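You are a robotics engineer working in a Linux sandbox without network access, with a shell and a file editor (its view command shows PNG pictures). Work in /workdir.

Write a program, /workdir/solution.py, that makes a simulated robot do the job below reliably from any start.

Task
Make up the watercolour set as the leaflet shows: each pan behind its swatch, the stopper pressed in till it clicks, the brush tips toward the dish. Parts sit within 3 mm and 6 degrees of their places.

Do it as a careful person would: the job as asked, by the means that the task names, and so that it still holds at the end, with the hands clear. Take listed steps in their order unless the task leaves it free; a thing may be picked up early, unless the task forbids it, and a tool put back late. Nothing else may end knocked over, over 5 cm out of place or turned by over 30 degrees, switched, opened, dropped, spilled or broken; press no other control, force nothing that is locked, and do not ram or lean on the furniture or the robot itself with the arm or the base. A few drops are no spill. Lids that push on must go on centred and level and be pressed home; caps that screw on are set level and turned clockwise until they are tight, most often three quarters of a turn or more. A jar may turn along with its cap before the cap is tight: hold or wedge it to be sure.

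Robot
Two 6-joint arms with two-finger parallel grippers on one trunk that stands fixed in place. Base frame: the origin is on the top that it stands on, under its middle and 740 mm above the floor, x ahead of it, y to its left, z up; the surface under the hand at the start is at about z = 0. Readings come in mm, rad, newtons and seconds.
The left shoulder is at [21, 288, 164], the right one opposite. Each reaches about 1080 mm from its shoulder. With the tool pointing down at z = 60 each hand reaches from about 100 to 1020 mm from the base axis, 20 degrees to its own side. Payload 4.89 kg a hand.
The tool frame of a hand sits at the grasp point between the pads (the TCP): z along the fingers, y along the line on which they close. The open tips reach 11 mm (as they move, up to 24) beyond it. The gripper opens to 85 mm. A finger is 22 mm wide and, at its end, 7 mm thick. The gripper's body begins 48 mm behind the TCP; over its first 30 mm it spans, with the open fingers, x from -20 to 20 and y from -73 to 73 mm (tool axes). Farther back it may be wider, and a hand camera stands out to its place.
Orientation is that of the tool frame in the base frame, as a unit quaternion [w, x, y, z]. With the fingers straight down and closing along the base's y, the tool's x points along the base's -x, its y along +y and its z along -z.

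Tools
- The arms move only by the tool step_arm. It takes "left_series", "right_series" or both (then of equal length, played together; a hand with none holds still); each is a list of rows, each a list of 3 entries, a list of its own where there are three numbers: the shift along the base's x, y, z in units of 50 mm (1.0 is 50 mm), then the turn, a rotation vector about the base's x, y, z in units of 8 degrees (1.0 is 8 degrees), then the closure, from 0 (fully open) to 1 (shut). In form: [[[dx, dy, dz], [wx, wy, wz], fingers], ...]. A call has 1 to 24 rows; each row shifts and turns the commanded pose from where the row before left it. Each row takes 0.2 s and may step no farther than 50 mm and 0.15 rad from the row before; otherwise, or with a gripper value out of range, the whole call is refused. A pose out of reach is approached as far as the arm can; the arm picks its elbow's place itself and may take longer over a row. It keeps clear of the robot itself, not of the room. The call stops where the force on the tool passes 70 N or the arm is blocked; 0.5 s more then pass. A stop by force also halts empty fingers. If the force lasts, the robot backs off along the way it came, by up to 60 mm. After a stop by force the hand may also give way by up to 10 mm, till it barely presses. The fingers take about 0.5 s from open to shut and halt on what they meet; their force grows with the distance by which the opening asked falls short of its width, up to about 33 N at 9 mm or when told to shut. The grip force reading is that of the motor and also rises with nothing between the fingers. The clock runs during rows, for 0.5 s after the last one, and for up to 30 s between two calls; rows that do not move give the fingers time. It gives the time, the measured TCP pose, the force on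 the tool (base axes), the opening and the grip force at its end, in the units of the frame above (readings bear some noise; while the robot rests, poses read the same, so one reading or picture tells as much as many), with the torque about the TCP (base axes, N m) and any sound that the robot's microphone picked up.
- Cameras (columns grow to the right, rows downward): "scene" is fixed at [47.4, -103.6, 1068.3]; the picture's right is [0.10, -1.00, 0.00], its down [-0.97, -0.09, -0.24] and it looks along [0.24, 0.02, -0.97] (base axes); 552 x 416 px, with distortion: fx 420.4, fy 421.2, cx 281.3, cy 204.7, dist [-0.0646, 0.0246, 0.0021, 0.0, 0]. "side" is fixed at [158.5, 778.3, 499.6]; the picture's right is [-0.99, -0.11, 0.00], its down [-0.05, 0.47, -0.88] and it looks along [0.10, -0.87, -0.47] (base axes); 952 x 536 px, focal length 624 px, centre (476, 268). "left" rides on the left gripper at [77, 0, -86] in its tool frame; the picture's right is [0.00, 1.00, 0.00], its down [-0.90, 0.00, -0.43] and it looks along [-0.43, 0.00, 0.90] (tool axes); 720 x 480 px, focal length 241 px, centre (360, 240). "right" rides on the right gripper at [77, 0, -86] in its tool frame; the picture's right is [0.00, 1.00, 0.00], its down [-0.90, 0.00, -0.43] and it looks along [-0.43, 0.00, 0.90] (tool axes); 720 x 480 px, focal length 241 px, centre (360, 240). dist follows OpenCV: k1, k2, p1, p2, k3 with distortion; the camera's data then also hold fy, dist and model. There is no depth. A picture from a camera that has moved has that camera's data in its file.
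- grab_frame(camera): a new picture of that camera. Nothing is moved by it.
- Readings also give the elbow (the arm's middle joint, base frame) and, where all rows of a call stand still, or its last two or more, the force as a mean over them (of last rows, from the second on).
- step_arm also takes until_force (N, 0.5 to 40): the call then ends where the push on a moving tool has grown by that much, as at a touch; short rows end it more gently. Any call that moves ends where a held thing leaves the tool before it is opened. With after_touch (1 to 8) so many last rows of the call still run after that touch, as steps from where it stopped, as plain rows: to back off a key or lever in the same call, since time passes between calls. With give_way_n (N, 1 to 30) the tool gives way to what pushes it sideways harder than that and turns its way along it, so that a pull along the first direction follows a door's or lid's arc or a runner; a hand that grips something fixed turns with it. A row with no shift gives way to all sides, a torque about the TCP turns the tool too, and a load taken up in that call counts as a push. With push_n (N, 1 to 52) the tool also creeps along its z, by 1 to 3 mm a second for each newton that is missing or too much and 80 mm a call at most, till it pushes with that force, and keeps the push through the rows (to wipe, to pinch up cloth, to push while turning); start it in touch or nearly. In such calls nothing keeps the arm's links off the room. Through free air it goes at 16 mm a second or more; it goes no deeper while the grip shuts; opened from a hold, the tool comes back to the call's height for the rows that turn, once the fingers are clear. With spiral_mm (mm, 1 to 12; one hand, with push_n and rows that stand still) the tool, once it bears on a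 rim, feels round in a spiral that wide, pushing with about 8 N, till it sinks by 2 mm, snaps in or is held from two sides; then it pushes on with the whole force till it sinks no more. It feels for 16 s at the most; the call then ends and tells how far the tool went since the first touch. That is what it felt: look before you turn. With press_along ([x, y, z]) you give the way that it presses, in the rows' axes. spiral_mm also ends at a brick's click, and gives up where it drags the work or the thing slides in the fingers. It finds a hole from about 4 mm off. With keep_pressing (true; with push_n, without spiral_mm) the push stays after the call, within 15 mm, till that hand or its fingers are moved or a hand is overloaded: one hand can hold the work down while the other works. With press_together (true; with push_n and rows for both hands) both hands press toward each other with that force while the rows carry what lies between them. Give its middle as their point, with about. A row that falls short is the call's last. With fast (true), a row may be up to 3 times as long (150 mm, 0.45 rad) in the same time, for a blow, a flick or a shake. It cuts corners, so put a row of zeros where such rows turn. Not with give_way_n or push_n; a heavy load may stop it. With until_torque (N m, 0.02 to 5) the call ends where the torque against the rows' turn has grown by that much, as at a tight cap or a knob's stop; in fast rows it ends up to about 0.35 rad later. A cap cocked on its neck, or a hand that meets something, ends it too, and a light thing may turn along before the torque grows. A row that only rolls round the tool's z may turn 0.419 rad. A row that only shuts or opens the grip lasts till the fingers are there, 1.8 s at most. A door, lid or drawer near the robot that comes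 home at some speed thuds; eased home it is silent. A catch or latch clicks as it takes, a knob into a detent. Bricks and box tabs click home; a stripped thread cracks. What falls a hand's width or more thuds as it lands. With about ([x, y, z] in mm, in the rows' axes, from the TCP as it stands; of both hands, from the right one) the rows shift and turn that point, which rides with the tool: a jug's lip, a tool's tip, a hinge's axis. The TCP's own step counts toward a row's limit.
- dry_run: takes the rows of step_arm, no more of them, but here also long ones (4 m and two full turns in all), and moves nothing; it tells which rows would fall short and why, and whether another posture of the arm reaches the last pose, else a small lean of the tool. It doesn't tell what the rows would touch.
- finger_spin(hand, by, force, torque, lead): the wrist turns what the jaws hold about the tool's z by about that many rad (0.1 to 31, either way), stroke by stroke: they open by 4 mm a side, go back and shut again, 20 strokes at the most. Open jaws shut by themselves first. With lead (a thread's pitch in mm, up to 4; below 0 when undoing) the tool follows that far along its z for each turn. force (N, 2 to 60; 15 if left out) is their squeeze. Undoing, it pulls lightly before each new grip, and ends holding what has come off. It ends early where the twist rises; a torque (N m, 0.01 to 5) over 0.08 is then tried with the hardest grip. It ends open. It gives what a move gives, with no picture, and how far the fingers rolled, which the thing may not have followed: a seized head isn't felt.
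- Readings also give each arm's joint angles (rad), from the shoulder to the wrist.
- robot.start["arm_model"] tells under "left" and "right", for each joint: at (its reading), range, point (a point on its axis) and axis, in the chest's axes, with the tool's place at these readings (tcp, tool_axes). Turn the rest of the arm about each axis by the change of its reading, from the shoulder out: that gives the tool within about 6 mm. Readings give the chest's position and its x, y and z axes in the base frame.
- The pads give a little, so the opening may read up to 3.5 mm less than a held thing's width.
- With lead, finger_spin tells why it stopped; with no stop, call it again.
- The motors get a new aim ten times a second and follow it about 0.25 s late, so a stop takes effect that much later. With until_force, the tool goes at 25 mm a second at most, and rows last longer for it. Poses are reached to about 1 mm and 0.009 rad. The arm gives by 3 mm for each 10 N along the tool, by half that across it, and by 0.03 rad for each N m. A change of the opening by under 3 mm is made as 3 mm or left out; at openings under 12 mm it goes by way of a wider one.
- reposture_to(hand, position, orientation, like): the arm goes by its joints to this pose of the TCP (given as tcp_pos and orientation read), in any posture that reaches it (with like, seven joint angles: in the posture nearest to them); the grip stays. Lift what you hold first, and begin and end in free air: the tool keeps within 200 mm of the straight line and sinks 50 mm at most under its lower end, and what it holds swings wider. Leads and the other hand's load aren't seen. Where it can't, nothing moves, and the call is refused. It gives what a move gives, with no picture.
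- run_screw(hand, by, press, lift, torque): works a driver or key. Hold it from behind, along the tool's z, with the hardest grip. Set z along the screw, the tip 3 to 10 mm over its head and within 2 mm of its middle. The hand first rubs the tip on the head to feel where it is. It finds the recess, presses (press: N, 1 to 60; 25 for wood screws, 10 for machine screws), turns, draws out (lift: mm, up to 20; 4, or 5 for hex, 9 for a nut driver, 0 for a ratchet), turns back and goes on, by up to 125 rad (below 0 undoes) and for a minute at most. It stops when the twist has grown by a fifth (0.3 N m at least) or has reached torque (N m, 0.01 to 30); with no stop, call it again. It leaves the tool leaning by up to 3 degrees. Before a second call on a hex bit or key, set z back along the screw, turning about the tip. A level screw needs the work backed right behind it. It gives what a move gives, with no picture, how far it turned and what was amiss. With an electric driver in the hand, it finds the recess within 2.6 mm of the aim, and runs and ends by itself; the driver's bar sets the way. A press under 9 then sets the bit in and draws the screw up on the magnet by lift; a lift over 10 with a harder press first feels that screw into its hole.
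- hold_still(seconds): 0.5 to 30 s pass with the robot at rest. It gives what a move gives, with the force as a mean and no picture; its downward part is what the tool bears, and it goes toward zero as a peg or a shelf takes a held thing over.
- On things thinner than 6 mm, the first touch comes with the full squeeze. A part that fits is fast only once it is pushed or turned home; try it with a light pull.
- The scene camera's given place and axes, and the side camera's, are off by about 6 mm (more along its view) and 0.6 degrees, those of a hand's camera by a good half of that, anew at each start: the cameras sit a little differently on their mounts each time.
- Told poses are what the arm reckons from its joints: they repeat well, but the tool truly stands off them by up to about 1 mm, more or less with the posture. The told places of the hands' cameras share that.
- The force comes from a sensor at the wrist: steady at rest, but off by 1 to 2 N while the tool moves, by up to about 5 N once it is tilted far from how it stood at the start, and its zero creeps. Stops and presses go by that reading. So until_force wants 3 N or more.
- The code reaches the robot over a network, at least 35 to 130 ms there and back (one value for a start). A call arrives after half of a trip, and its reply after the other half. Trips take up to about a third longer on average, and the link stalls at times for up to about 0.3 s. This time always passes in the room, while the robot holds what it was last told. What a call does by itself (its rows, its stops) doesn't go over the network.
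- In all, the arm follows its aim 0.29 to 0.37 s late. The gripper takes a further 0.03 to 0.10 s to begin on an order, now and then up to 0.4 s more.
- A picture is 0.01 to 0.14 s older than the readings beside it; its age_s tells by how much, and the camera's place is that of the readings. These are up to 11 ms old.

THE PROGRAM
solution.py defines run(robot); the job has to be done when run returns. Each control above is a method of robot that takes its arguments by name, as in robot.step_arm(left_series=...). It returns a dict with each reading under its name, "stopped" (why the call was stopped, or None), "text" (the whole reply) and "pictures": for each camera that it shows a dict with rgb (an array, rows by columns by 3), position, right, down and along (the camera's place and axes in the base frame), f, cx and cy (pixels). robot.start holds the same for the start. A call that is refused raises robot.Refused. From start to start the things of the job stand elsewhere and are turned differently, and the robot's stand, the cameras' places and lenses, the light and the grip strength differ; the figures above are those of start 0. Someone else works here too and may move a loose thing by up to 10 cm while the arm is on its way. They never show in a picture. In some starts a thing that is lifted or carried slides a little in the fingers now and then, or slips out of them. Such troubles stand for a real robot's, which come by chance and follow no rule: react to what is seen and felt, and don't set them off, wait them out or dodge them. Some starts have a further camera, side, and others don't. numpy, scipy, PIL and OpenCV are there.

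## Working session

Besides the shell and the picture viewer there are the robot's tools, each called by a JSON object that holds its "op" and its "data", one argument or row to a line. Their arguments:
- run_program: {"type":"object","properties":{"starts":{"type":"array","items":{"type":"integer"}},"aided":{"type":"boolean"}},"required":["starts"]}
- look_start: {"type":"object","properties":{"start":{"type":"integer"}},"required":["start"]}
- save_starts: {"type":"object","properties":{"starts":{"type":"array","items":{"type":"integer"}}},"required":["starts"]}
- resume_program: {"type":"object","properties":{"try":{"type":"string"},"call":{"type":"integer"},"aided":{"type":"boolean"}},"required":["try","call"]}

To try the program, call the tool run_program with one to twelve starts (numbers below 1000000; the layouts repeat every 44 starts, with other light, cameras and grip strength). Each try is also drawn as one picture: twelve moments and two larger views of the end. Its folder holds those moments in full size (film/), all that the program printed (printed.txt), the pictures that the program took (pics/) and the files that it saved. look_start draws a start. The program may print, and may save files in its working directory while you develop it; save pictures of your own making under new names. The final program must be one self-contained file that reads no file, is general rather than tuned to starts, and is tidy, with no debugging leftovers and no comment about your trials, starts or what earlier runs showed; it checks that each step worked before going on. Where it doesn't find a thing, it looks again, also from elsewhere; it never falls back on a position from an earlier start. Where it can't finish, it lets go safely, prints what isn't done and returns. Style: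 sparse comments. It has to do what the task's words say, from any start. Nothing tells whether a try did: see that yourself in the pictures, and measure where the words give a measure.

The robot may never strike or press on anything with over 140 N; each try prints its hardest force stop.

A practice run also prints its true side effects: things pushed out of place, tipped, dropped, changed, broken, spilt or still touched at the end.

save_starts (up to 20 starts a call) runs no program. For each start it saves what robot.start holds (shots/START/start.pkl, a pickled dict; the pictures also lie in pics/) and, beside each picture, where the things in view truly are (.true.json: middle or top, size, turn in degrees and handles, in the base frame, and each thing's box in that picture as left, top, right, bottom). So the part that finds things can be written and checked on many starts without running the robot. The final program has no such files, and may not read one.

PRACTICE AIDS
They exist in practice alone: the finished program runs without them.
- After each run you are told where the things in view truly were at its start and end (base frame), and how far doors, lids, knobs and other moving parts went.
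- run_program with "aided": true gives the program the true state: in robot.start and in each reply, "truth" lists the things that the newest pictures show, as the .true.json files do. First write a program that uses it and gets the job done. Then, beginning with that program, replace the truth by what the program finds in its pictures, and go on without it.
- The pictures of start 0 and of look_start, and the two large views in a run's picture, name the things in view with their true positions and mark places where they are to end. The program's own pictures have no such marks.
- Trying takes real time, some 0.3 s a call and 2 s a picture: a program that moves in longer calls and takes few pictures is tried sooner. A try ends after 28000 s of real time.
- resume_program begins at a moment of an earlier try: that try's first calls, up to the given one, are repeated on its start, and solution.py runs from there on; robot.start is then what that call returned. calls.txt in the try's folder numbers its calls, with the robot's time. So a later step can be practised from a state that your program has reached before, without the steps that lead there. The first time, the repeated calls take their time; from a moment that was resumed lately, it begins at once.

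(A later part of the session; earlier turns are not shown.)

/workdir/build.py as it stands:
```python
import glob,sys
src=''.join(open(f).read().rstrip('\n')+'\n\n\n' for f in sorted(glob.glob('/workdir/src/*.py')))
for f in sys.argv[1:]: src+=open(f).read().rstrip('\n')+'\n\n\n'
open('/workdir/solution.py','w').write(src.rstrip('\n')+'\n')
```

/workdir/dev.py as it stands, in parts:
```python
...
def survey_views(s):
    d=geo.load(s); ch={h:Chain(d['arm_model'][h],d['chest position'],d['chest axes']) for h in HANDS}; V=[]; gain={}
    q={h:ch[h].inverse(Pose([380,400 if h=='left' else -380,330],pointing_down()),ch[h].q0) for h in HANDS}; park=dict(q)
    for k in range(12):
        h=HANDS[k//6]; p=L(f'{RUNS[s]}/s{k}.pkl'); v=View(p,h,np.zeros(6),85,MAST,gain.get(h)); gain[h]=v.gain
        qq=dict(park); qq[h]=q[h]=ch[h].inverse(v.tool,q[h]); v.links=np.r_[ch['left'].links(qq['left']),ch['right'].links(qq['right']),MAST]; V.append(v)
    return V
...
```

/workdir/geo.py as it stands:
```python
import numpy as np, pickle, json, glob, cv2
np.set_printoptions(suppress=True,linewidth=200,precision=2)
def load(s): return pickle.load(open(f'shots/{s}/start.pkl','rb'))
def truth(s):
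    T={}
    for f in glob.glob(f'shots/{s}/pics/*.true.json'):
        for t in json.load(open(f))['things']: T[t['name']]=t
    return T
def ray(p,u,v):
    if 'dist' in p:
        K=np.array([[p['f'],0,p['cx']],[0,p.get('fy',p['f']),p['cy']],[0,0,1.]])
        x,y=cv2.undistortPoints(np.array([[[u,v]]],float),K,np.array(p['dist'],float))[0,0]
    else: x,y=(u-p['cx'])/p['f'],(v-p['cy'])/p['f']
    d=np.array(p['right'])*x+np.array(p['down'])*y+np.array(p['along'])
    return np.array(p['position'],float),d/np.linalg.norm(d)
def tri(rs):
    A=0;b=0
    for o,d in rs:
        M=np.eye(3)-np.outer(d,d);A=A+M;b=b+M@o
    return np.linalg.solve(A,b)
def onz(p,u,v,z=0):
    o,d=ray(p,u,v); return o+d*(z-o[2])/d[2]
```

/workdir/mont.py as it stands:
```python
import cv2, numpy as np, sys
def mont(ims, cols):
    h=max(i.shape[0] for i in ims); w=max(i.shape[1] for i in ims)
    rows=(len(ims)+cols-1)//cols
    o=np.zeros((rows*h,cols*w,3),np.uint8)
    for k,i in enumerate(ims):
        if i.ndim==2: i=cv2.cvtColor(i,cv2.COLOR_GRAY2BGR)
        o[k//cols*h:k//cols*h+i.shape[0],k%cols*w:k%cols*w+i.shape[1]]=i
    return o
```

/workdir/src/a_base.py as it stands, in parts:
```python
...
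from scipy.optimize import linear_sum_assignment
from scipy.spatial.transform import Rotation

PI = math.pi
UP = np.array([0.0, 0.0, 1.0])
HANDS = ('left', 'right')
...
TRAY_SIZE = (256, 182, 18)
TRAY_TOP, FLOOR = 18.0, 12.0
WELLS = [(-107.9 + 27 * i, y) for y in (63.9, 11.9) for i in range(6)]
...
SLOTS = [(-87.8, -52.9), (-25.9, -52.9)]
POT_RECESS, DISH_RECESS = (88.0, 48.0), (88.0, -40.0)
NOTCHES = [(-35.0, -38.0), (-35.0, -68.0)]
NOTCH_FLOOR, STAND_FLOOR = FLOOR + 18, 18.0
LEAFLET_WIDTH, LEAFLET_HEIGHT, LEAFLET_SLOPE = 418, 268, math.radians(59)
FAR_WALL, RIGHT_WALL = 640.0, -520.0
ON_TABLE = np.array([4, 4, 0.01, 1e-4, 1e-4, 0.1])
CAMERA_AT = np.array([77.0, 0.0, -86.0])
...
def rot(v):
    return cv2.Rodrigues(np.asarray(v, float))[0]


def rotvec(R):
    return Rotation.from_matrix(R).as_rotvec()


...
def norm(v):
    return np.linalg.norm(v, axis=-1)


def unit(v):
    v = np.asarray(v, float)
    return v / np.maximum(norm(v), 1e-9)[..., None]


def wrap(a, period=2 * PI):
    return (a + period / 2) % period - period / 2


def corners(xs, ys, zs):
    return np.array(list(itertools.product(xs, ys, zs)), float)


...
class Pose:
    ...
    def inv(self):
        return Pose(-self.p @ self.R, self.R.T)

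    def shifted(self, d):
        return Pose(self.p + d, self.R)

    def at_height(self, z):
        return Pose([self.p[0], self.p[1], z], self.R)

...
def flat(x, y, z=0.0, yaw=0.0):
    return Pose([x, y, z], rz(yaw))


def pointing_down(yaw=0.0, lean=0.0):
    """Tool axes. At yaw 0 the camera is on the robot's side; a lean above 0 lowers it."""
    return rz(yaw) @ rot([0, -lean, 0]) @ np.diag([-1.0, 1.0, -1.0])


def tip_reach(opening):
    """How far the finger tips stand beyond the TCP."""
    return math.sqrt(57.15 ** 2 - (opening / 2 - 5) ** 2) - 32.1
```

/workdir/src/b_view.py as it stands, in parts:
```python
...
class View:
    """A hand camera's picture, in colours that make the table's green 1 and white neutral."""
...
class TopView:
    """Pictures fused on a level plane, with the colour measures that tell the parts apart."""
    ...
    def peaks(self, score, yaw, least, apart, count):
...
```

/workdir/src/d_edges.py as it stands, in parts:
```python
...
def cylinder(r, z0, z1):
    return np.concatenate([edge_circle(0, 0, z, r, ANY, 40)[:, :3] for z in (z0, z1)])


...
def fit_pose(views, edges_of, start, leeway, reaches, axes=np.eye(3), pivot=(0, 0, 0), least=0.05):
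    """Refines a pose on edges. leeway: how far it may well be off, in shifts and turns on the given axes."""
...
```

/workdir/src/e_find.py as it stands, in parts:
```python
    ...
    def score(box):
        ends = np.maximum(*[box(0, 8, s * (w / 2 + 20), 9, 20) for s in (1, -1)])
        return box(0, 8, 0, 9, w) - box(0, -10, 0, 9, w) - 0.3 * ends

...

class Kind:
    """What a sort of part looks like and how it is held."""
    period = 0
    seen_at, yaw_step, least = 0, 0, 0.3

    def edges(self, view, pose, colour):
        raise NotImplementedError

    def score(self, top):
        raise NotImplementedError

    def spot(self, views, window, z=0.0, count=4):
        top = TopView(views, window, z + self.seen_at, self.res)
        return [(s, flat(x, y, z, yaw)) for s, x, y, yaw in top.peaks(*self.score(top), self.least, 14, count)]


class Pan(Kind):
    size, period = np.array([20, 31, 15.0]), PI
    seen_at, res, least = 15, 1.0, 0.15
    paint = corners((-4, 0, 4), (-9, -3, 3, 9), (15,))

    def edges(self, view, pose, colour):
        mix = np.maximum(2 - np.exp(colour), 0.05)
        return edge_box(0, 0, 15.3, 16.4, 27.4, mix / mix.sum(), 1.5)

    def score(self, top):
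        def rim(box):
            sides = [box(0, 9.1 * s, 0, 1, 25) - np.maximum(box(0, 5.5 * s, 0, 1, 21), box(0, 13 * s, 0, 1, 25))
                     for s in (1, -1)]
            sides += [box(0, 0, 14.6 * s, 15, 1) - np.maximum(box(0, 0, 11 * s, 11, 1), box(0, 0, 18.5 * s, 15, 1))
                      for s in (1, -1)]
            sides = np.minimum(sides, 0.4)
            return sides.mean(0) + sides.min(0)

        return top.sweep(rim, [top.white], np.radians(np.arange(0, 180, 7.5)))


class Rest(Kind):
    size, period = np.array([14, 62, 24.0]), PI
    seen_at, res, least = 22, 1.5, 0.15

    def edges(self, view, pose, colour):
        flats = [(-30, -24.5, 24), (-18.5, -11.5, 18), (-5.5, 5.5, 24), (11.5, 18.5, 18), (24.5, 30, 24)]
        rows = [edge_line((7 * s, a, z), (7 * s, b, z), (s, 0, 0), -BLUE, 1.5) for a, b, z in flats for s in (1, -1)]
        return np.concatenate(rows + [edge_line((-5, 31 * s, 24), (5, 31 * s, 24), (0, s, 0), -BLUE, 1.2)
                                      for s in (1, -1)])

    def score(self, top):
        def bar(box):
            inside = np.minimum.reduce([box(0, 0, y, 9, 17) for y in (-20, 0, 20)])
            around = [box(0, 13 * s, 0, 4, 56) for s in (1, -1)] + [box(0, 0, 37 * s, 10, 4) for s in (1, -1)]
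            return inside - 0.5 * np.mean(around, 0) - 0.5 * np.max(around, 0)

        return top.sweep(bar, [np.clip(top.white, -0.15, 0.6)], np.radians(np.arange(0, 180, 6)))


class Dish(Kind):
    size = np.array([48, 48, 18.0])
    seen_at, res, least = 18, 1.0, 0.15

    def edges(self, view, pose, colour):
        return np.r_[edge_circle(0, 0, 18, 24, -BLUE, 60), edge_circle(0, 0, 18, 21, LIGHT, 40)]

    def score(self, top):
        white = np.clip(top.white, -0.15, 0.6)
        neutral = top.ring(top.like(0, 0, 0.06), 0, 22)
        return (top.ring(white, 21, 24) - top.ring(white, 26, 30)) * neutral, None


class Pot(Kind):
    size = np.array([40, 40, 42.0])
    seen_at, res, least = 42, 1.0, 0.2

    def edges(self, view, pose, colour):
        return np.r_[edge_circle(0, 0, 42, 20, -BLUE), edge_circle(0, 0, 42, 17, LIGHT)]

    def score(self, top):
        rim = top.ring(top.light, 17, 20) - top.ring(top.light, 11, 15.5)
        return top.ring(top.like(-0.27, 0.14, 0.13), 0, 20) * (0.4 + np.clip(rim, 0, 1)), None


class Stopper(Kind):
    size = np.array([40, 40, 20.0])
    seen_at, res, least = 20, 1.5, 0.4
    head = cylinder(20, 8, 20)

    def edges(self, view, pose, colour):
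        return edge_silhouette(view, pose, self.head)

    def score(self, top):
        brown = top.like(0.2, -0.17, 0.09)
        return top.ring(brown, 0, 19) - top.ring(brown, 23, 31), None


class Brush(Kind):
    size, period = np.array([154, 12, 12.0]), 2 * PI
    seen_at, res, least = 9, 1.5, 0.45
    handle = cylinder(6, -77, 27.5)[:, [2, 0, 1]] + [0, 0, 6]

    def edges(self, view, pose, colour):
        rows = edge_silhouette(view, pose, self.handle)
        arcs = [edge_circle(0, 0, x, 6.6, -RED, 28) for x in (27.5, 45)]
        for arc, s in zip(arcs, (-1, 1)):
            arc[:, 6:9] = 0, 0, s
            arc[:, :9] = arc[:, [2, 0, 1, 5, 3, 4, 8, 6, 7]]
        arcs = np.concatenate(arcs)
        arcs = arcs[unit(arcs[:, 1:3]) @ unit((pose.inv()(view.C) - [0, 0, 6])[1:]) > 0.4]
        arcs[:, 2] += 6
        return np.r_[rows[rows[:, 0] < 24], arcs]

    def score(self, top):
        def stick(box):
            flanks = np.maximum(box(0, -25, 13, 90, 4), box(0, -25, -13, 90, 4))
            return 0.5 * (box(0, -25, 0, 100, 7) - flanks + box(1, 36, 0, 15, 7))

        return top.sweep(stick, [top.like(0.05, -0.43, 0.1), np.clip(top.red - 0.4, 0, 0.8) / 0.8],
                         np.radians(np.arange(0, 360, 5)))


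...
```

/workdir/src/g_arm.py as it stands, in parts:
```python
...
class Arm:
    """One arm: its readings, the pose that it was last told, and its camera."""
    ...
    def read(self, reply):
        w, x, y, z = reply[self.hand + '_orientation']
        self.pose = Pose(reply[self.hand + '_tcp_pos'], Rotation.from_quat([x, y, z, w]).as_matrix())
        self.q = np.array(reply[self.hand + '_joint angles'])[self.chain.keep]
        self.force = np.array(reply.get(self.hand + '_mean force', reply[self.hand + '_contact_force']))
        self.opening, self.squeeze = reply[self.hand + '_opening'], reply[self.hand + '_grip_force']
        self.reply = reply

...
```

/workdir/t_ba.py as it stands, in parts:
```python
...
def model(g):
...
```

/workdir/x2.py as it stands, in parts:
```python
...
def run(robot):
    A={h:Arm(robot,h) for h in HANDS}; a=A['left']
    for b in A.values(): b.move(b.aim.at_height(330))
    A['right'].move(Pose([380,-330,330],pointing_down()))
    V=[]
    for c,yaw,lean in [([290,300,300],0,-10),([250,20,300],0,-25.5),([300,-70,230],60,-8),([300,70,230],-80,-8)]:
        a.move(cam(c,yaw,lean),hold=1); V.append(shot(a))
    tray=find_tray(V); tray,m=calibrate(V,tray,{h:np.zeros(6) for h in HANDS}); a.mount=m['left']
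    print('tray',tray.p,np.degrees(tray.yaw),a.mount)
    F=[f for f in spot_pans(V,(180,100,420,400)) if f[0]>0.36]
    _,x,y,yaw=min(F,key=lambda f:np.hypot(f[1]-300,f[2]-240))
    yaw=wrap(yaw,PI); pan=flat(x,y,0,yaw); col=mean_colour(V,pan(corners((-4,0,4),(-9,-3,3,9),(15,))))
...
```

```bash
cd /workdir && cat > src/c_kin.py <<'E'
MAST = np.array([(0, 0, 0, 55), (0, 0, 25, 54), (0, 0, 55, 42)]
                + [(x, y, 90, 14) for x in range(-100, 61, 16) for y in (-14, 14)]
                + [(-0.38 * h, 0, 100 + h, 26) for h in range(20, 800, 30)] + [(20, -70, 1075, 130)], float)


def hand_spheres(opening):
    """Spheres (x, y, z, radius) that cover the fingers, the gripper's body and its camera, in the tool frame."""
    t, h = tip_reach(opening), opening / 2
    spheres = [(0, 0, -95, 41), (0, 0, -125, 41), (82, 0, -96, 30), (52, 0, -116, 20)]
    for s in (1, -1):
        spheres += [(x, s * (h + 3.5), t - z, 4) for x in (-8, 0, 8) for z in (4, 11, 19)]
        spheres += [(x, s * (h + y), t - z, r) for x in (-5, 5) for y, z, r in ((6, 28, 7), (9, 42, 13), (16, 58, 16))]
        spheres += [(0, s * 14, -70, 23), (0, s * (h / 2 + 26), -72, 22)]
    return np.array(spheres, float)


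def carry(pose, spheres):
    return np.c_[pose(spheres[:, :3]), spheres[:, 3]]


def gap(a, b):
    return (cdist(a[:, :3], b[:, :3]) - a[:, 3:] - b[:, 3]).min()


class Chain:
    """One arm's joints, from the model that the robot gives."""
    RODS = [(74, 2), (62, 3), (62, 4), (52, 10), (62, 4), (42, 11), (43, 5), (43, 4), (43, 4)]
    SHOULDER, WRIST = slice(0, 13), slice(34, None)

    def __init__(self, model, chest, chest_axes):
        self.keep = keep = [i for i, a in enumerate(model['axis']) if np.linalg.norm(a) > 0.5]
        B = np.asarray(chest_axes, float)
        self.q0 = np.asarray(model['at'], float)[keep]
        self.range = np.asarray(model['range'], float)[keep]
        self.point = np.asarray(model['point'], float)[keep] @ B + chest
        self.axis = unit(np.asarray(model['axis'], float)[keep] @ B)
        self.tcp = np.asarray(model['tcp'], float) @ B + chest
        self.tool = Rotation.from_matrix((np.asarray(model['tool_axes'], float) @ B).T).as_matrix()
        self.rod, self.share, self.radius = map(np.array, zip(*[
            (i, k / (n - 1), r) for i, (r, n) in enumerate(self.RODS) for k in range(n)]))

    def forward(self, q):
        R, t = np.eye(3), np.zeros(3)
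        points, axes = np.empty((6, 3)), np.empty((6, 3))
        for i in range(6):
            points[i], axes[i] = R @ self.point[i] + t, R @ self.axis[i]
            R = R @ rot(self.axis[i] * (q[i] - self.q0[i]))
            t = points[i] - R @ self.point[i]
        return Pose(R @ self.tcp + t, R @ self.tool), points, axes

    def links(self, q):
        """Spheres that cover the arm from its foot to the flange."""
        _, points, axes = self.forward(q)
        foot, shoulder, elbow, wrist1, wrist2, flange = points
        knee = wrist2 + (flange - wrist2) @ axes[4] * axes[4]
        out, across, back, up = unit([shoulder - foot, wrist2 - wrist1, wrist2 - knee, knee - flange])
        a, b = np.array([(foot * [1, 1, 0.05], foot * [1, 1, 0.3]), (foot * [1, 1, 0.55], foot + 15 * UP),
                         (foot, shoulder + 12 * out), (shoulder, elbow + 131 * out), (elbow + 143 * out, elbow),
                         (elbow, wrist1), (wrist1 - 14 * across, wrist2), (wrist2 + 14 * back, knee),
                         (knee + 14 * up, flange)])[self.rod].transpose(1, 0, 2)
        return np.c_[a + self.share[:, None] * (b - a), self.radius]

    def inverse(self, pose):
        """The joint angles for a tool pose in the arm's starting posture, or None if it is out of reach."""
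        q = self.q0.copy()
        now, then = pose([0, 0, -242]) - self.point[0], self.tcp - 242 * self.tool[:, 2] - self.point[0]
        swing = wrap(math.atan2(now[1], now[0]) - math.atan2(then[1], then[0]))
        q[0] += swing * self.axis[0, 2]
        q[5] += wrap(Pose(pose.p, pose.R @ self.tool.T).yaw - swing) * self.axis[5, 2]
        for _ in range(16):
            tool, points, axes = self.forward(q)
            err = np.r_[pose.p - tool.p, 200 * cv2.Rodrigues(pose.R @ tool.R.T)[0].ravel()]
            if np.abs(err).max() < 0.5:
                q[5] = wrap(q[5])
                inside = (q > self.range[:, 0] + 0.06).all() and (q < self.range[:, 1] - 0.06).all()
                return q if inside and q[2] > 0.3 and 0.35 < q[4] * np.sign(self.q0[4]) < 2.8 else None
            J = np.r_[np.cross(axes, tool.p - points).T, 200 * axes.T]
            dq = np.linalg.solve(J.T @ J + 20 * np.eye(6), J.T @ err)
            q += dq / max(1, np.abs(dq).max() / 0.5)
        return None
E
cat > src/f_room.py <<'E'
def block(pose, size, round_=False):
    """An upright obstacle as x, y, yaw, half sizes, corner radius and top."""
    halves = (0, 0, size[0] / 2) if round_ else (size[0] / 2, size[1] / 2, 0)
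    return (*pose.p[:2], pose.yaw, *halves, pose.p[2] + size[2])


def block_gaps(spheres, blocks):
    x, y, yaw, hx, hy, radius, top = np.asarray(blocks, float).T
    dx, dy, c, s = spheres[:, :1] - x, spheres[:, 1:2] - y, np.cos(yaw), np.sin(yaw)
    side = np.hypot(np.maximum(np.abs(c * dx + s * dy) - hx, 0), np.maximum(np.abs(c * dy - s * dx) - hy, 0))
    return np.hypot(np.maximum(side - radius, 0), np.maximum(spheres[:, 2:3] - top, 0)) - spheres[:, 3:]


@dataclass(eq=False)
class Part:
    name: str
    kind: Kind
    place: Pose
    colour: np.ndarray = None
    pose: Pose = None
    placed: bool = False

    def block(self):
        return block(self.pose, self.kind.size, not self.kind.period)


class Room:
    """What is known of the table and the things on it."""

    def __init__(self):
        self.far, self.right = FAR_WALL, RIGHT_WALL
        self.tray = self.leaflet = None
        self.stand = []
        colours = 'yellow orange red pink purple blue teal green beige brown grey black'.split()
        self.parts = [Part(f'{c} pan', PAN, flat(*xy, FLOOR)) for c, xy in zip(colours, WELLS)]
        self.parts += [Part('pot', POT, flat(*POT_RECESS, FLOOR)), Part('dish', DISH, flat(*DISH_RECESS, FLOOR)),
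                       Part('stopper', STOPPER, flat(*POT_RECESS, FLOOR + POT.size[2] - PLUG))]
        self.parts += [Part(f'{n} rest', REST, flat(*xy, FLOOR)) for n, xy in zip(('left', 'right'), SLOTS)]
        self.parts += [Part(f'{n} brush', BRUSH, flat(*xy, NOTCH_FLOOR)) for n, xy in zip(('back', 'front'), NOTCHES)]

    def set_tray(self, tray):
        self.tray = flat(*tray.p[:2], 0, tray.yaw)
        for part in self.parts:
            if part.placed:
                part.pose = self.tray @ part.place

    def blocks(self, but=()):
        blocks = [block(flat(0, 0), (4000, 4000, 0))] + self.stand
        if self.tray is not None:
            blocks.append(block(self.tray, TRAY_SIZE))
        return np.array(blocks + [p.block() for p in self.parts if p.pose is not None and p not in but])

    def leaflet_gap(self, spheres):
        """Before the leaflet is found, all the table's far part counts as leaflet."""
        leaflet, width = (flat(385, 0), 2000) if self.leaflet is None else (self.leaflet, LEAFLET_WIDTH)
        x, y, z = leaflet.inv()(spheres[:, :3]).T
        face = np.maximum((z - 6) * math.cos(LEAFLET_SLOPE) - x * math.sin(LEAFLET_SLOPE), -x)
        outside = np.maximum([face, np.abs(y) - width / 2, z - LEAFLET_HEIGHT], 0)
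        return (np.maximum(np.hypot(np.maximum(outside[0], outside[2]), outside[1]), 0) - spheres[:, 3]).min()


class Space:
    """The free room of one arm, with the other arm standing still."""

    def __init__(self, room, arm, others, opening, but=(), load=None):
        self.room, self.arm, self.others, self.blocks = room, arm, others, room.blocks(but)
        self.hand = hand_spheres(opening) if load is None else np.r_[hand_spheres(opening), load]

    def spare(self, q, pose, things=8.0):
        """The room to spare, beyond a margin, toward each sort of obstacle."""
        links, hand = self.arm.chain.links(q), carry(pose, self.hand)
        moving, tip = np.r_[links[5:], hand], np.r_[links[Chain.WRIST], hand]
        x, y, _, r = moving.T
        return np.array([(y - r).min() - self.room.right - 8, self.room.far - (x + r).max() - 8,
                         self.room.leaflet_gap(tip) - things - 2, gap(moving, MAST) - 4, gap(moving, self.others) - 12,
                         gap(tip, links[Chain.SHOULDER]) - 12, block_gaps(tip, self.blocks).min() - things])

    def fits(self, pose, things=8.0):
        q = self.arm.chain.inverse(pose)
        return -99.0 if q is None else self.spare(q, pose, things).min()

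    def leg(self, a, b, least):
        """Poses from a to b, each a pair of joint angles and pose, by even joint motion at an even height."""
        (qa, pa), (qb, pb) = a, b
        n = max(1, math.ceil(max(norm(pb.p - pa.p) / 22, np.abs(qb - qa).max() / 0.07)))
        straight = norm(pb.p - pa.p) < 130 and norm(rotvec(pb.R @ pa.R.T)) < 0.02
        poses = []
        for t in np.arange(1, n + 1) / n:
            q, p = qa + t * (qb - qa), pa.p + t * (pb.p - pa.p)
            pose = Pose(p, pb.R) if straight or t == 1 else self.arm.chain.forward(q)[0].at_height(p[2])
            if (self.spare(q, pose) < least).any():
                return None
            poses.append(pose)
        return poses[(n - 1) % 2::2]

    def route(self, start, goal, q=None):
        """Legs that lead from start to goal: up as far as needed, across, if need be by a detour, and down."""
        chain, rng = self.arm.chain, np.random.default_rng(0)
        ends = [(chain.inverse(start) if q is None else q, start), (chain.inverse(goal), goal)]
        if ends[0][0] is None or ends[1][0] is None:
            return None
        least = np.minimum(np.minimum(self.spare(*ends[0]), self.spare(*ends[1])) - 0.5, 0)
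        low, high = sorted((start.p[2], goal.p[2]))
        tries = [(z, 0) for z in (low, high, high + 12, high + 30, high + 60, high + 110, high + 180, high + 260)]
        tries += [(high + rng.uniform(0, 30 + 3 * k), 0.25 + 0.006 * k) for k in range(80)]
        for z, wander in tries:
            stops = [pose.at_height(max(z, pose.p[2])) for _, pose in ends]
            stops = [(chain.inverse(pose), pose) for pose in stops]
            if any(q is None for q, _ in stops):
                continue
            if wander:
                q = (stops[0][0] + stops[1][0]) / 2
                middle = chain.forward(q)[0].at_height(z).shifted(400 * wander * rng.uniform(-1, 1, 3) * (1, 1, 0))
                detour = chain.inverse(middle)
                if detour is None:
                    continue
                detour[5] = q[5]
                stops.insert(1, (detour, chain.forward(detour)[0]))
            stops, legs = [ends[0]] + stops + [ends[1]], []
            for a, b in zip(stops, stops[1:]):
                if norm(a[1].p - b[1].p) > 0.1 or norm(rotvec(a[1].R @ b[1].R.T)) > 0.002:
                    legs.append(self.leg(a, b, least))
                    if legs[-1] is None:
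                        break
            else:
                return legs
        return None
E
python - <<'E'
s=open('/workdir/src/a_base.py').read()
s=s.replace("from scipy.spatial.transform","from scipy.spatial.distance import cdist\nfrom scipy.spatial.transform")
s=s.replace("NOTCH_FLOOR, STAND_FLOOR = FLOOR + 18, 18.0","NOTCH_FLOOR, STAND_FLOOR, PLUG = FLOOR + 18, 18.0, 8.0")
open('/workdir/src/a_base.py','w').write(s)
s=open('/workdir/dev.py').read()
s=s.replace(",pointing_down()),ch[h].q0)",",pointing_down()))").replace("ch[h].inverse(v.tool,q[h])","ch[h].inverse(v.tool)")
open('/workdir/dev.py','w').write(s)
E
cat > t8.py <<'E'
exec(open('dev.py').read())
d=geo.load(15)
class R: start=d
A={h:Arm(R,h) for h in HANDS}; room=Room(); room.right=-524; room.far=700; room.leaflet=flat(440,50)
def body(a,q,pose): return np.r_[a.chain.links(q),carry(pose,hand_spheres(85))]
for h in HANDS:
    a=A[h]; o=A[HANDS[h=='left']]; S=Space(room,a,o.chain.links(o.q)[:5],85); base=a.chain.point[0]
    for az in range(-60,181,15):
        row=[]
        for r,z in ((300,330),(400,330),(300,500),(400,500),(300,620),(380,620),(300,720)):
            an=np.radians(az)*-a.side; P=Pose([base[0]+r*np.cos(an),base[1]+r*np.sin(an),z],pointing_down(an)); q=a.chain.inverse(P)
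            row.append('   --   ' if q is None else f'{S.spare(q,P).min():4.0f}({S.spare(q,P).argmin()}) ')
        print(h,az,''.join(row),q)
t=time.time(); [a.chain.inverse(P) for _ in range(100)]; print(time.time()-t); t=time.time(); [S.spare(a.q,P) for _ in range(100)]; print(time.time()-t)
E
python t8.py
```

```text
left -60  192(3)  268(5)  233(3)  312(3)  299(3)  326(3)    --    None
left -45  164(3)  268(5)  213(3)  288(1)  288(3)  298(3)    --    None
left -30  155(3)  236(1)  206(3)  236(1)  274(3)  253(1)    --    None
left -15  126(3)  203(1)  177(3)  203(1)  239(3)  222(1)    --    None
left 0  114(3)  166(2)  155(3)  189(1)  210(3)  201(3)    --    None
left 15  139(3)  148(2)  161(3)  187(3)  191(3)  188(3)    --    None
left 30  187(3)  152(2)  187(3)  186(3)  187(3)  186(3)    --    None
left 45  188(3)  193(3)  188(3)  193(3)  188(3)  192(3)    --    None
left 60  203(3)  214(3)  203(3)  214(3)  182(3)  167(3)    --    None
left 75  162(3)  153(3)  215(3)  188(3)  129(3)   95(3)    --    None
left 90  107(3)   56(3)  151(3)  115(3)  101(3)   54(3)    --    None
left 105   93(3)   -1(3)  120(3)   33(3)  108(3)   64(3)    --    None
left 120   92(3)   -2(3)  114(3)   16(3)  138(3)   62(3)    --    None
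left 135  117(3)   69(3)  125(3)   48(3)  142(3)   69(3)    --    None
left 150  181(3)  141(3)  171(3)  142(3)  174(3)  133(3)    --    None
left 165  211(5)  184(3)  242(3)  195(3)  239(3)  225(3)    --    None
left 180    --      --      --      --      --      --      --    None
right -60 -213(0) -300(0) -213(0) -300(0) -213(0) -283(0)    --    None
right -45 -177(0) -248(0) -177(0) -248(0) -177(0) -234(0)    --    None
right -30 -123(0) -173(0) -123(0) -173(0) -123(0) -163(0)    --    None
right -15  -64(0) -110(0)  -64(0) -110(0)  -64(0) -102(0)    --    None
right 0  -29(0)  -46(0)  -29(0)  -46(0)  -29(0)  -44(0)    --    None
right 15   12(0)   24(0)   12(0)   24(0)   12(0)   21(0)    --    None
right 30   28(0)   20(0)   30(0)   26(0)   34(0)   34(0)    --    None
right 45  -29(0)   -9(0)  -15(0)    6(0)    9(0)   30(0)    --    None
right 60  -82(0)  -35(0)  -56(0)  -13(0)  -16(0)   23(0)    --    None
right 75 -127(0)  -57(0)  -92(0)  -29(0)  -37(0)   17(0)    --    None
right 90 -161(0)  -72(0) -119(0)  -40(0)  -53(0)   13(0)    --    None
right 105 -182(0)  -80(0) -136(0)  -46(0)  -64(0)    9(0)    --    None
right 120 -196(0) -107(0) -149(0)  -73(0)  -76(0)  -15(0)    --    None
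right 135 -223(0) -135(0) -179(0) -103(0) -109(0)  -51(0)    --    None
right 150 -233(0) -151(0) -194(0) -125(0) -133(0)  -81(0)    --    None
right 165 -225(0) -155(0) -194(0) -135(0) -145(0) -103(0)    --    None
right 180 -199(0) -146(0) -178(0) -135(0) -145(0) -115(0)    --    None
0.08019208908081055
0.020540475845336914
```

```bash
cd /workdir && python - <<'E'
s=open('src/e_find.py').read()
a=s.index("class Kind:"); b=s.index("class Pan(")
s=s[:a]+'''class Kind:
    """What a sort of part looks like and how it is held.

    period: the turn after which it looks the same (0 if round). seen_at, res, least: the height, grain and least
    score of the top view in which it is sought. grip: where the finger tips go. turns: the ways round to grip it.
    """
    period, turns = 0, np.arange(24) * PI / 12
    paint = np.zeros((1, 3))

    def spot(self, views, window, z, count):
        top = TopView(views, window, z + self.seen_at, self.res)
        return [flat(x, y, z, yaw) for _, x, y, yaw in top.peaks(*self.score(top), self.least, 14, count)]

    def fit(self, views, pose, colour, leeway=ON_TABLE, reaches=(4, 3, 2), axes=np.eye(3)):
        return fit_pose(views, lambda v, p: self.edges(v, p, colour), pose, leeway, reaches, axes, self.grip)

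    def width(self, turn):
        return self.size[int(abs(math.cos(turn)) > 0.5)]

    def hold(self, turn, lean):
        """The tool's pose in the part's frame."""
        R = pointing_down(turn, lean)
        low = self.grip[2] + 11 * abs(math.sin(lean))
        middle = min((low + self.size[2]) / 2, low + 8)
        return Pose([self.grip[0], 0, middle] + R[:, 2] * ((middle - low) / math.cos(lean) - tip_reach(self.width(turn))), R)

    def hull(self):
        x, y, z = self.size / 2
        return corners((-x, x), (-y, y), (0, 2 * z)) if self.period else cylinder(x, 0, 2 * z)

    def spheres(self):
        x, y, z = self.size / 2
        if not self.period:
            return np.c_[cylinder(x - 3, 3, 2 * z - 3)[::4], np.full(20, 3)]
        points = corners(*[np.linspace(3 - h, h - 3, 2 + int(h / 10)) for h in (x, y)], (3, 2 * z - 3))
        return np.c_[points, np.full(len(points), 3)]


'''+s[b:]
s=s.replace("size, period = np.array([20, 31, 15.0]), PI\n","size, period = np.array([20, 31, 15.0]), PI\n    grip, turns = (0, 0, 6.8), (0, PI, PI / 2, -PI / 2)\n")
s=s.replace("size, period = np.array([14, 62, 24.0]), PI\n","size, period = np.array([14, 62, 24.0]), PI\n    grip, turns = (0, 0, 8.5), (0, PI, PI / 2, -PI / 2)\n")
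s=s.replace("size = np.array([48, 48, 18.0])\n","size, grip = np.array([48, 48, 18.0]), (0, 0, 7.5)\n")
s=s.replace("size = np.array([40, 40, 42.0])\n","size, grip = np.array([40, 40, 42.0]), (0, 0, 18.0)\n")
s=s.replace("size = np.array([40, 40, 20.0])\n","size, grip = np.array([40, 40, 20.0]), (0, 0, 8.5)\n")
s=s.replace("size, period = np.array([154, 12, 12.0]), 2 * PI\n","size, period = np.array([154, 12, 12.0]), 2 * PI\n    grip, turns = (-22, 0, -4.0), (0, PI)\n")
open('src/e_find.py','w').write(s)
E
cat > src/g_arm.py <<'E'
FULL_OPENING = 85.2


class Trouble(Exception):
    """A step did not come out as planned."""


class Arm:
    """One arm: its readings, the pose that it was last told, and its camera."""

    def __init__(self, robot, hand):
        start = robot.start
        self.robot, self.hand, self.side = robot, hand, 1 if hand == 'left' else -1
        self.chain = Chain(start['arm_model'][hand], start['chest position'], start['chest axes'])
        self.mount, self.gain, self.parked = np.zeros(6), None, None
        self.read(start)
        self.aim, self.asked = self.pose, min(self.opening, FULL_OPENING)
        self.parks = [self.chain.point[0] * (1, 1, 0) + (r * math.cos(a), -self.side * r * math.sin(a), z)
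                      for a, r, z in ((0.32, 390, 430), (1.66, 385, 620), (-0.8, 400, 430))]
        self.parks = [Pose(p, pointing_down(-self.side * a)) for p, a in zip(self.parks, (0, 1.3, -1.1))]

    def read(self, reply):
        w, x, y, z = reply[self.hand + '_orientation']
        self.pose = Pose(reply[self.hand + '_tcp_pos'], Rotation.from_quat([x, y, z, w]).as_matrix())
        self.q = np.array(reply[self.hand + '_joint angles'])[self.chain.keep]
        self.force = np.array(reply.get(self.hand + '_mean force', reply[self.hand + '_contact_force']))
        self.opening, self.reply = reply[self.hand + '_opening'], reply

    def body(self, pose=None):
        q = self.q if pose is None else self.chain.inverse(pose)
        return np.r_[self.chain.links(q), carry(pose or self.pose, hand_spheres(FULL_OPENING))]

    def rows(self, poses, step, hold):
        closure = float(np.clip(1 - self.asked / FULL_OPENING, 0, 1))
        rows, last = [], self.aim
        for pose in poses:
            shift, turn = pose.p - last.p, rotvec(pose.R @ last.R.T)
            n = max(1, math.ceil(max(norm(shift) / step, norm(turn) / 0.148)))
            rows += [[(shift / n / 50).tolist(), (np.degrees(turn) / n / 8).tolist(), closure]] * n
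            last = pose
        return rows + [[[0, 0, 0], [0, 0, 0], closure]] * hold

    def move(self, *poses, opening=None, step=49, hold=0, **options):
        """Runs through the poses and returns why it stopped, if it did."""
        self.asked = self.asked if opening is None else opening
        self.parked = None
        rows = self.rows(poses, step, hold)
        for i in range(0, len(rows), 24):
            reply = self.robot.step_arm(**{self.hand + '_series': rows[i:i + 24]}, **options)
            self.read(reply)
            if reply['stopped'] or 'push_n' in options:
                self.aim = self.pose
                return reply['stopped']
        if poses:
            self.aim = poses[-1].shifted(0.3 * (self.pose.p - poses[-1].p))
        return None

    def reach(self, *poses, **options):
        """A move that has to arrive."""
        stopped = self.move(*poses, **options)
        if stopped or norm(self.pose.p - poses[-1].p) > 6 or norm(rotvec(self.pose.R @ poses[-1].R.T)) > 0.05:
            self.aim = self.pose
            raise Trouble(stopped or f'the {self.hand} hand fell short')

    def settle(self, pose, within, tries=3):
        """Goes to a pose close by and takes out what the joints leave over."""
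        self.reach(pose, step=15)
        for _ in range(tries - 1):
            miss = pose.p - self.pose.p
            if norm(miss * (1, 1, 0.4)) < within:
                break
            self.reach(Pose(self.aim.p + 0.6 * miss, pose.R))

    def picture(self, links, leaflet):
        picture = self.robot.grab_frame(camera=self.hand)['pictures'][self.hand]
        view = View(picture, self.hand, self.mount, self.opening, links, self.gain, leaflet)
        self.gain = view.gain
        return view


def camera_pose(at, yaw, lean):
    """The tool pose that puts the hand's camera at a point."""
    R = pointing_down(yaw, lean)
    return Pose(at - R @ CAMERA_AT, R)


def heading(tool):
    return math.atan2(-tool.R[0, 1], tool.R[1, 1])


def backed_off(tool, distance):
    return tool.shifted(-distance * tool.R[:, 2])
E
cat > x3.py <<'E'
np.set_printoptions(suppress=True,linewidth=200,precision=2)
def run(robot):
    a=Arm(robot,'left'); r=Arm(robot,'right')
    for b in (a,r): b.move(b.aim.at_height(340))
    r.move(Pose([400,-290,400],pointing_down()))
    def raw(shift,turn=(0,0,0),n=1,**k):
        rep=robot.step_arm(left_series=[[list(np.array(shift)/50/n),list(np.array(turn)/8/n),0]]*n,**k); a.read(rep)
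        print(shift,turn,a.pose.p,round(math.degrees(heading(a.pose)),1),rep['stopped'],[ (k,v) for k,v in rep.items() if 'reach' in k]); return rep
    a.move(Pose([400,400,340],pointing_down())); print(a.pose.p)
    rep=raw([-260,0,0],n=8); print(rep['text'].split('chest axes')[1][50:]); raw([60,0,0],n=2); raw([0,0,0]); raw([100,0,0],n=3)
    a.aim=a.pose; a.move(Pose([400,300,340],pointing_down())); print(a.pose.p)
    rep=raw([0,0,0],[0,0,190],n=24); print(rep['text'].split('chest axes')[1][50:]); raw([0,0,0],[0,0,-16],n=2); raw([0,0,0],[0,0,-40],n=5)
    a.aim=a.pose; a.move(Pose([380,200,340],pointing_down(1.0)),Pose([300,-50,200],pointing_down()))
    for xy in ([305,-138],[160,-100]):
      for o in (31,48,12,62):
        top=18 if xy[0]>200 else 0
        if top and o!=31 and o!=12: continue
        a.move(Pose([*xy,80],pointing_down(0 if not top else PI/2)),opening=o,hold=2)
        a.move(a.aim.at_height(top+tip_reach(o)+5),step=20)
        s=a.move(a.aim.shifted(-14*UP),step=1,until_force=3)
        print(xy,o,a.opening,'tip reach by touch',a.pose.p[2]-top,'model',round(tip_reach(a.opening),2),a.force,s and s[:20])
        a.move(a.aim.at_height(80),step=20)
E
python build.py x3.py
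```

```text
(no output)
```

{"op": "run_program", "data": {
  "starts": [0]
}}

```text
start 0: the program ran to its end; ended at 68 s after 37 calls; force stops 0; side effects: none; picture: runs/009_start0/film.png
truly, at the start (base frame, mm): yellow paint pan middle [303.0, 108.0, 8.0], turned -90.0 degrees; orange paint pan middle [125.0, 102.0, 8.0], turned -122.0 degrees; red paint pan middle [378.0, 218.0, 8.0], turned -89.0 degrees; pink paint pan middle [309.0, 328.0, 8.0], turned -88.0 degrees; purple paint pan middle [343.0, 125.0, 8.0], turned -180.0 degrees; blue paint pan middle [359.0, 334.0, 8.0], turned -121.0 degrees; teal paint pan middle [243.0, 168.0, 8.0], turned -89.0 degrees; green paint pan middle [371.0, 169.0, 8.0], turned -94.0 degrees; beige paint pan middle [178.0, 176.0, 8.0], turned -57.0 degrees; brown paint pan middle [246.0, 262.0, 8.0], turned -127.0 degrees; grey paint pan middle [110.0, 35.0, 8.0], turned -86.0 degrees; black paint pan middle [226.0, 114.0, 8.0], turned -68.0 degrees; mixing dish middle [236.0, -353.0, 9.0], turned -178.0 degrees; water pot middle [250.0, -463.0, 21.0], turned 8.0 degrees; brush rest middle [260.0, -232.0, 12.0], turned -28.0 degrees; small cane brush middle [393.0, -302.0, 24.0], turned -90.0 degrees
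truly, at the end (base frame, mm): yellow paint pan middle [303.0, 108.0, 8.0], turned -90.0 degrees; orange paint pan middle [125.0, 102.0, 8.0], turned -122.0 degrees; red paint pan middle [378.0, 218.0, 8.0], turned -89.0 degrees; pink paint pan middle [309.0, 328.0, 8.0], turned -88.0 degrees; purple paint pan middle [343.0, 125.0, 8.0], turned -180.0 degrees; blue paint pan middle [359.0, 334.0, 8.0], turned -121.0 degrees; teal paint pan middle [243.0, 168.0, 8.0], turned -89.0 degrees; green paint pan middle [371.0, 169.0, 8.0], turned -94.0 degrees; beige paint pan middle [178.0, 176.0, 8.0], turned -57.0 degrees; brown paint pan middle [246.0, 262.0, 8.0], turned -127.0 degrees; grey paint pan middle [110.0, 35.0, 8.0], turned -86.0 degrees; black paint pan middle [226.0, 114.0, 8.0], turned -68.0 degrees; mixing dish middle [236.0, -353.0, 9.0], turned -178.0 degrees; water pot middle [250.0, -463.0, 21.0], turned 8.0 degrees; brush rest middle [260.0, -232.0, 12.0], turned -28.0 degrees; small cane brush middle [393.0, -302.0, 24.0], turned -90.0 degrees
[399.9 399.9 339.9]
[-260, 0, 0] (0, 0, 0) [202.2 399.8 340.2] -0.0 None [('left hand out of reach, approached as far as the arm can', "row 7 (row 7: the arm would meet the robot's body; short by 30.0 mm and 0.0 rad)")]
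0]]
[60, 0, 0] (0, 0, 0) [262.1 400.  340.3] 0.0 None []
[0, 0, 0] (0, 0, 0) [262.4 400.  340.3] -0.0 None []
[100, 0, 0] (0, 0, 0) [362.3 400.  339.9] -0.0 None []
[399.8 300.2 339.4]
[0, 0, 0] [0, 0, 190] [399.8 301.3 339.6] 178.1 None [('left hand out of reach, approached as far as the arm can', 'row 23 (row 23: joint 6 at its end (1 is at the shoulder); short by 1.0 mm and 0.07 rad)')]
0]]
[0, 0, 0] [0, 0, -16] [399.8 301.3 339.5] 161.8 None []
[0, 0, 0] [0, 0, -40] [399.8 301.3 340. ] 121.8 None []
[305, -138] 31 31.2 tip reach by touch 23.200000000000003 model 24.06 [ 0.1 -0.5  1.2] stopped in row 10 (l
[305, -138] 12 12.4 tip reach by touch 24.1 model 25.04 [0.4 0.4 0.6] stopped in row 8 (le
[160, -100] 31 31.6 tip reach by touch 23.3 model 24.02 [-0.4  0.2  0.4] stopped in row 9 (le
[160, -100] 48 48.4 tip reach by touch 21.0 model 21.73 [0.4 0.2 1. ] stopped in row 8 (le
[160, -100] 12 12.4 tip reach by touch 24.1 model 25.04 [-0.5 -0.1  0.3] stopped in row 9 (le
[160, -100] 62 62.4 tip reach by touch 18.2 model 18.69 [-0.8 -0.2  0.9] stopped in row 8 (le
```

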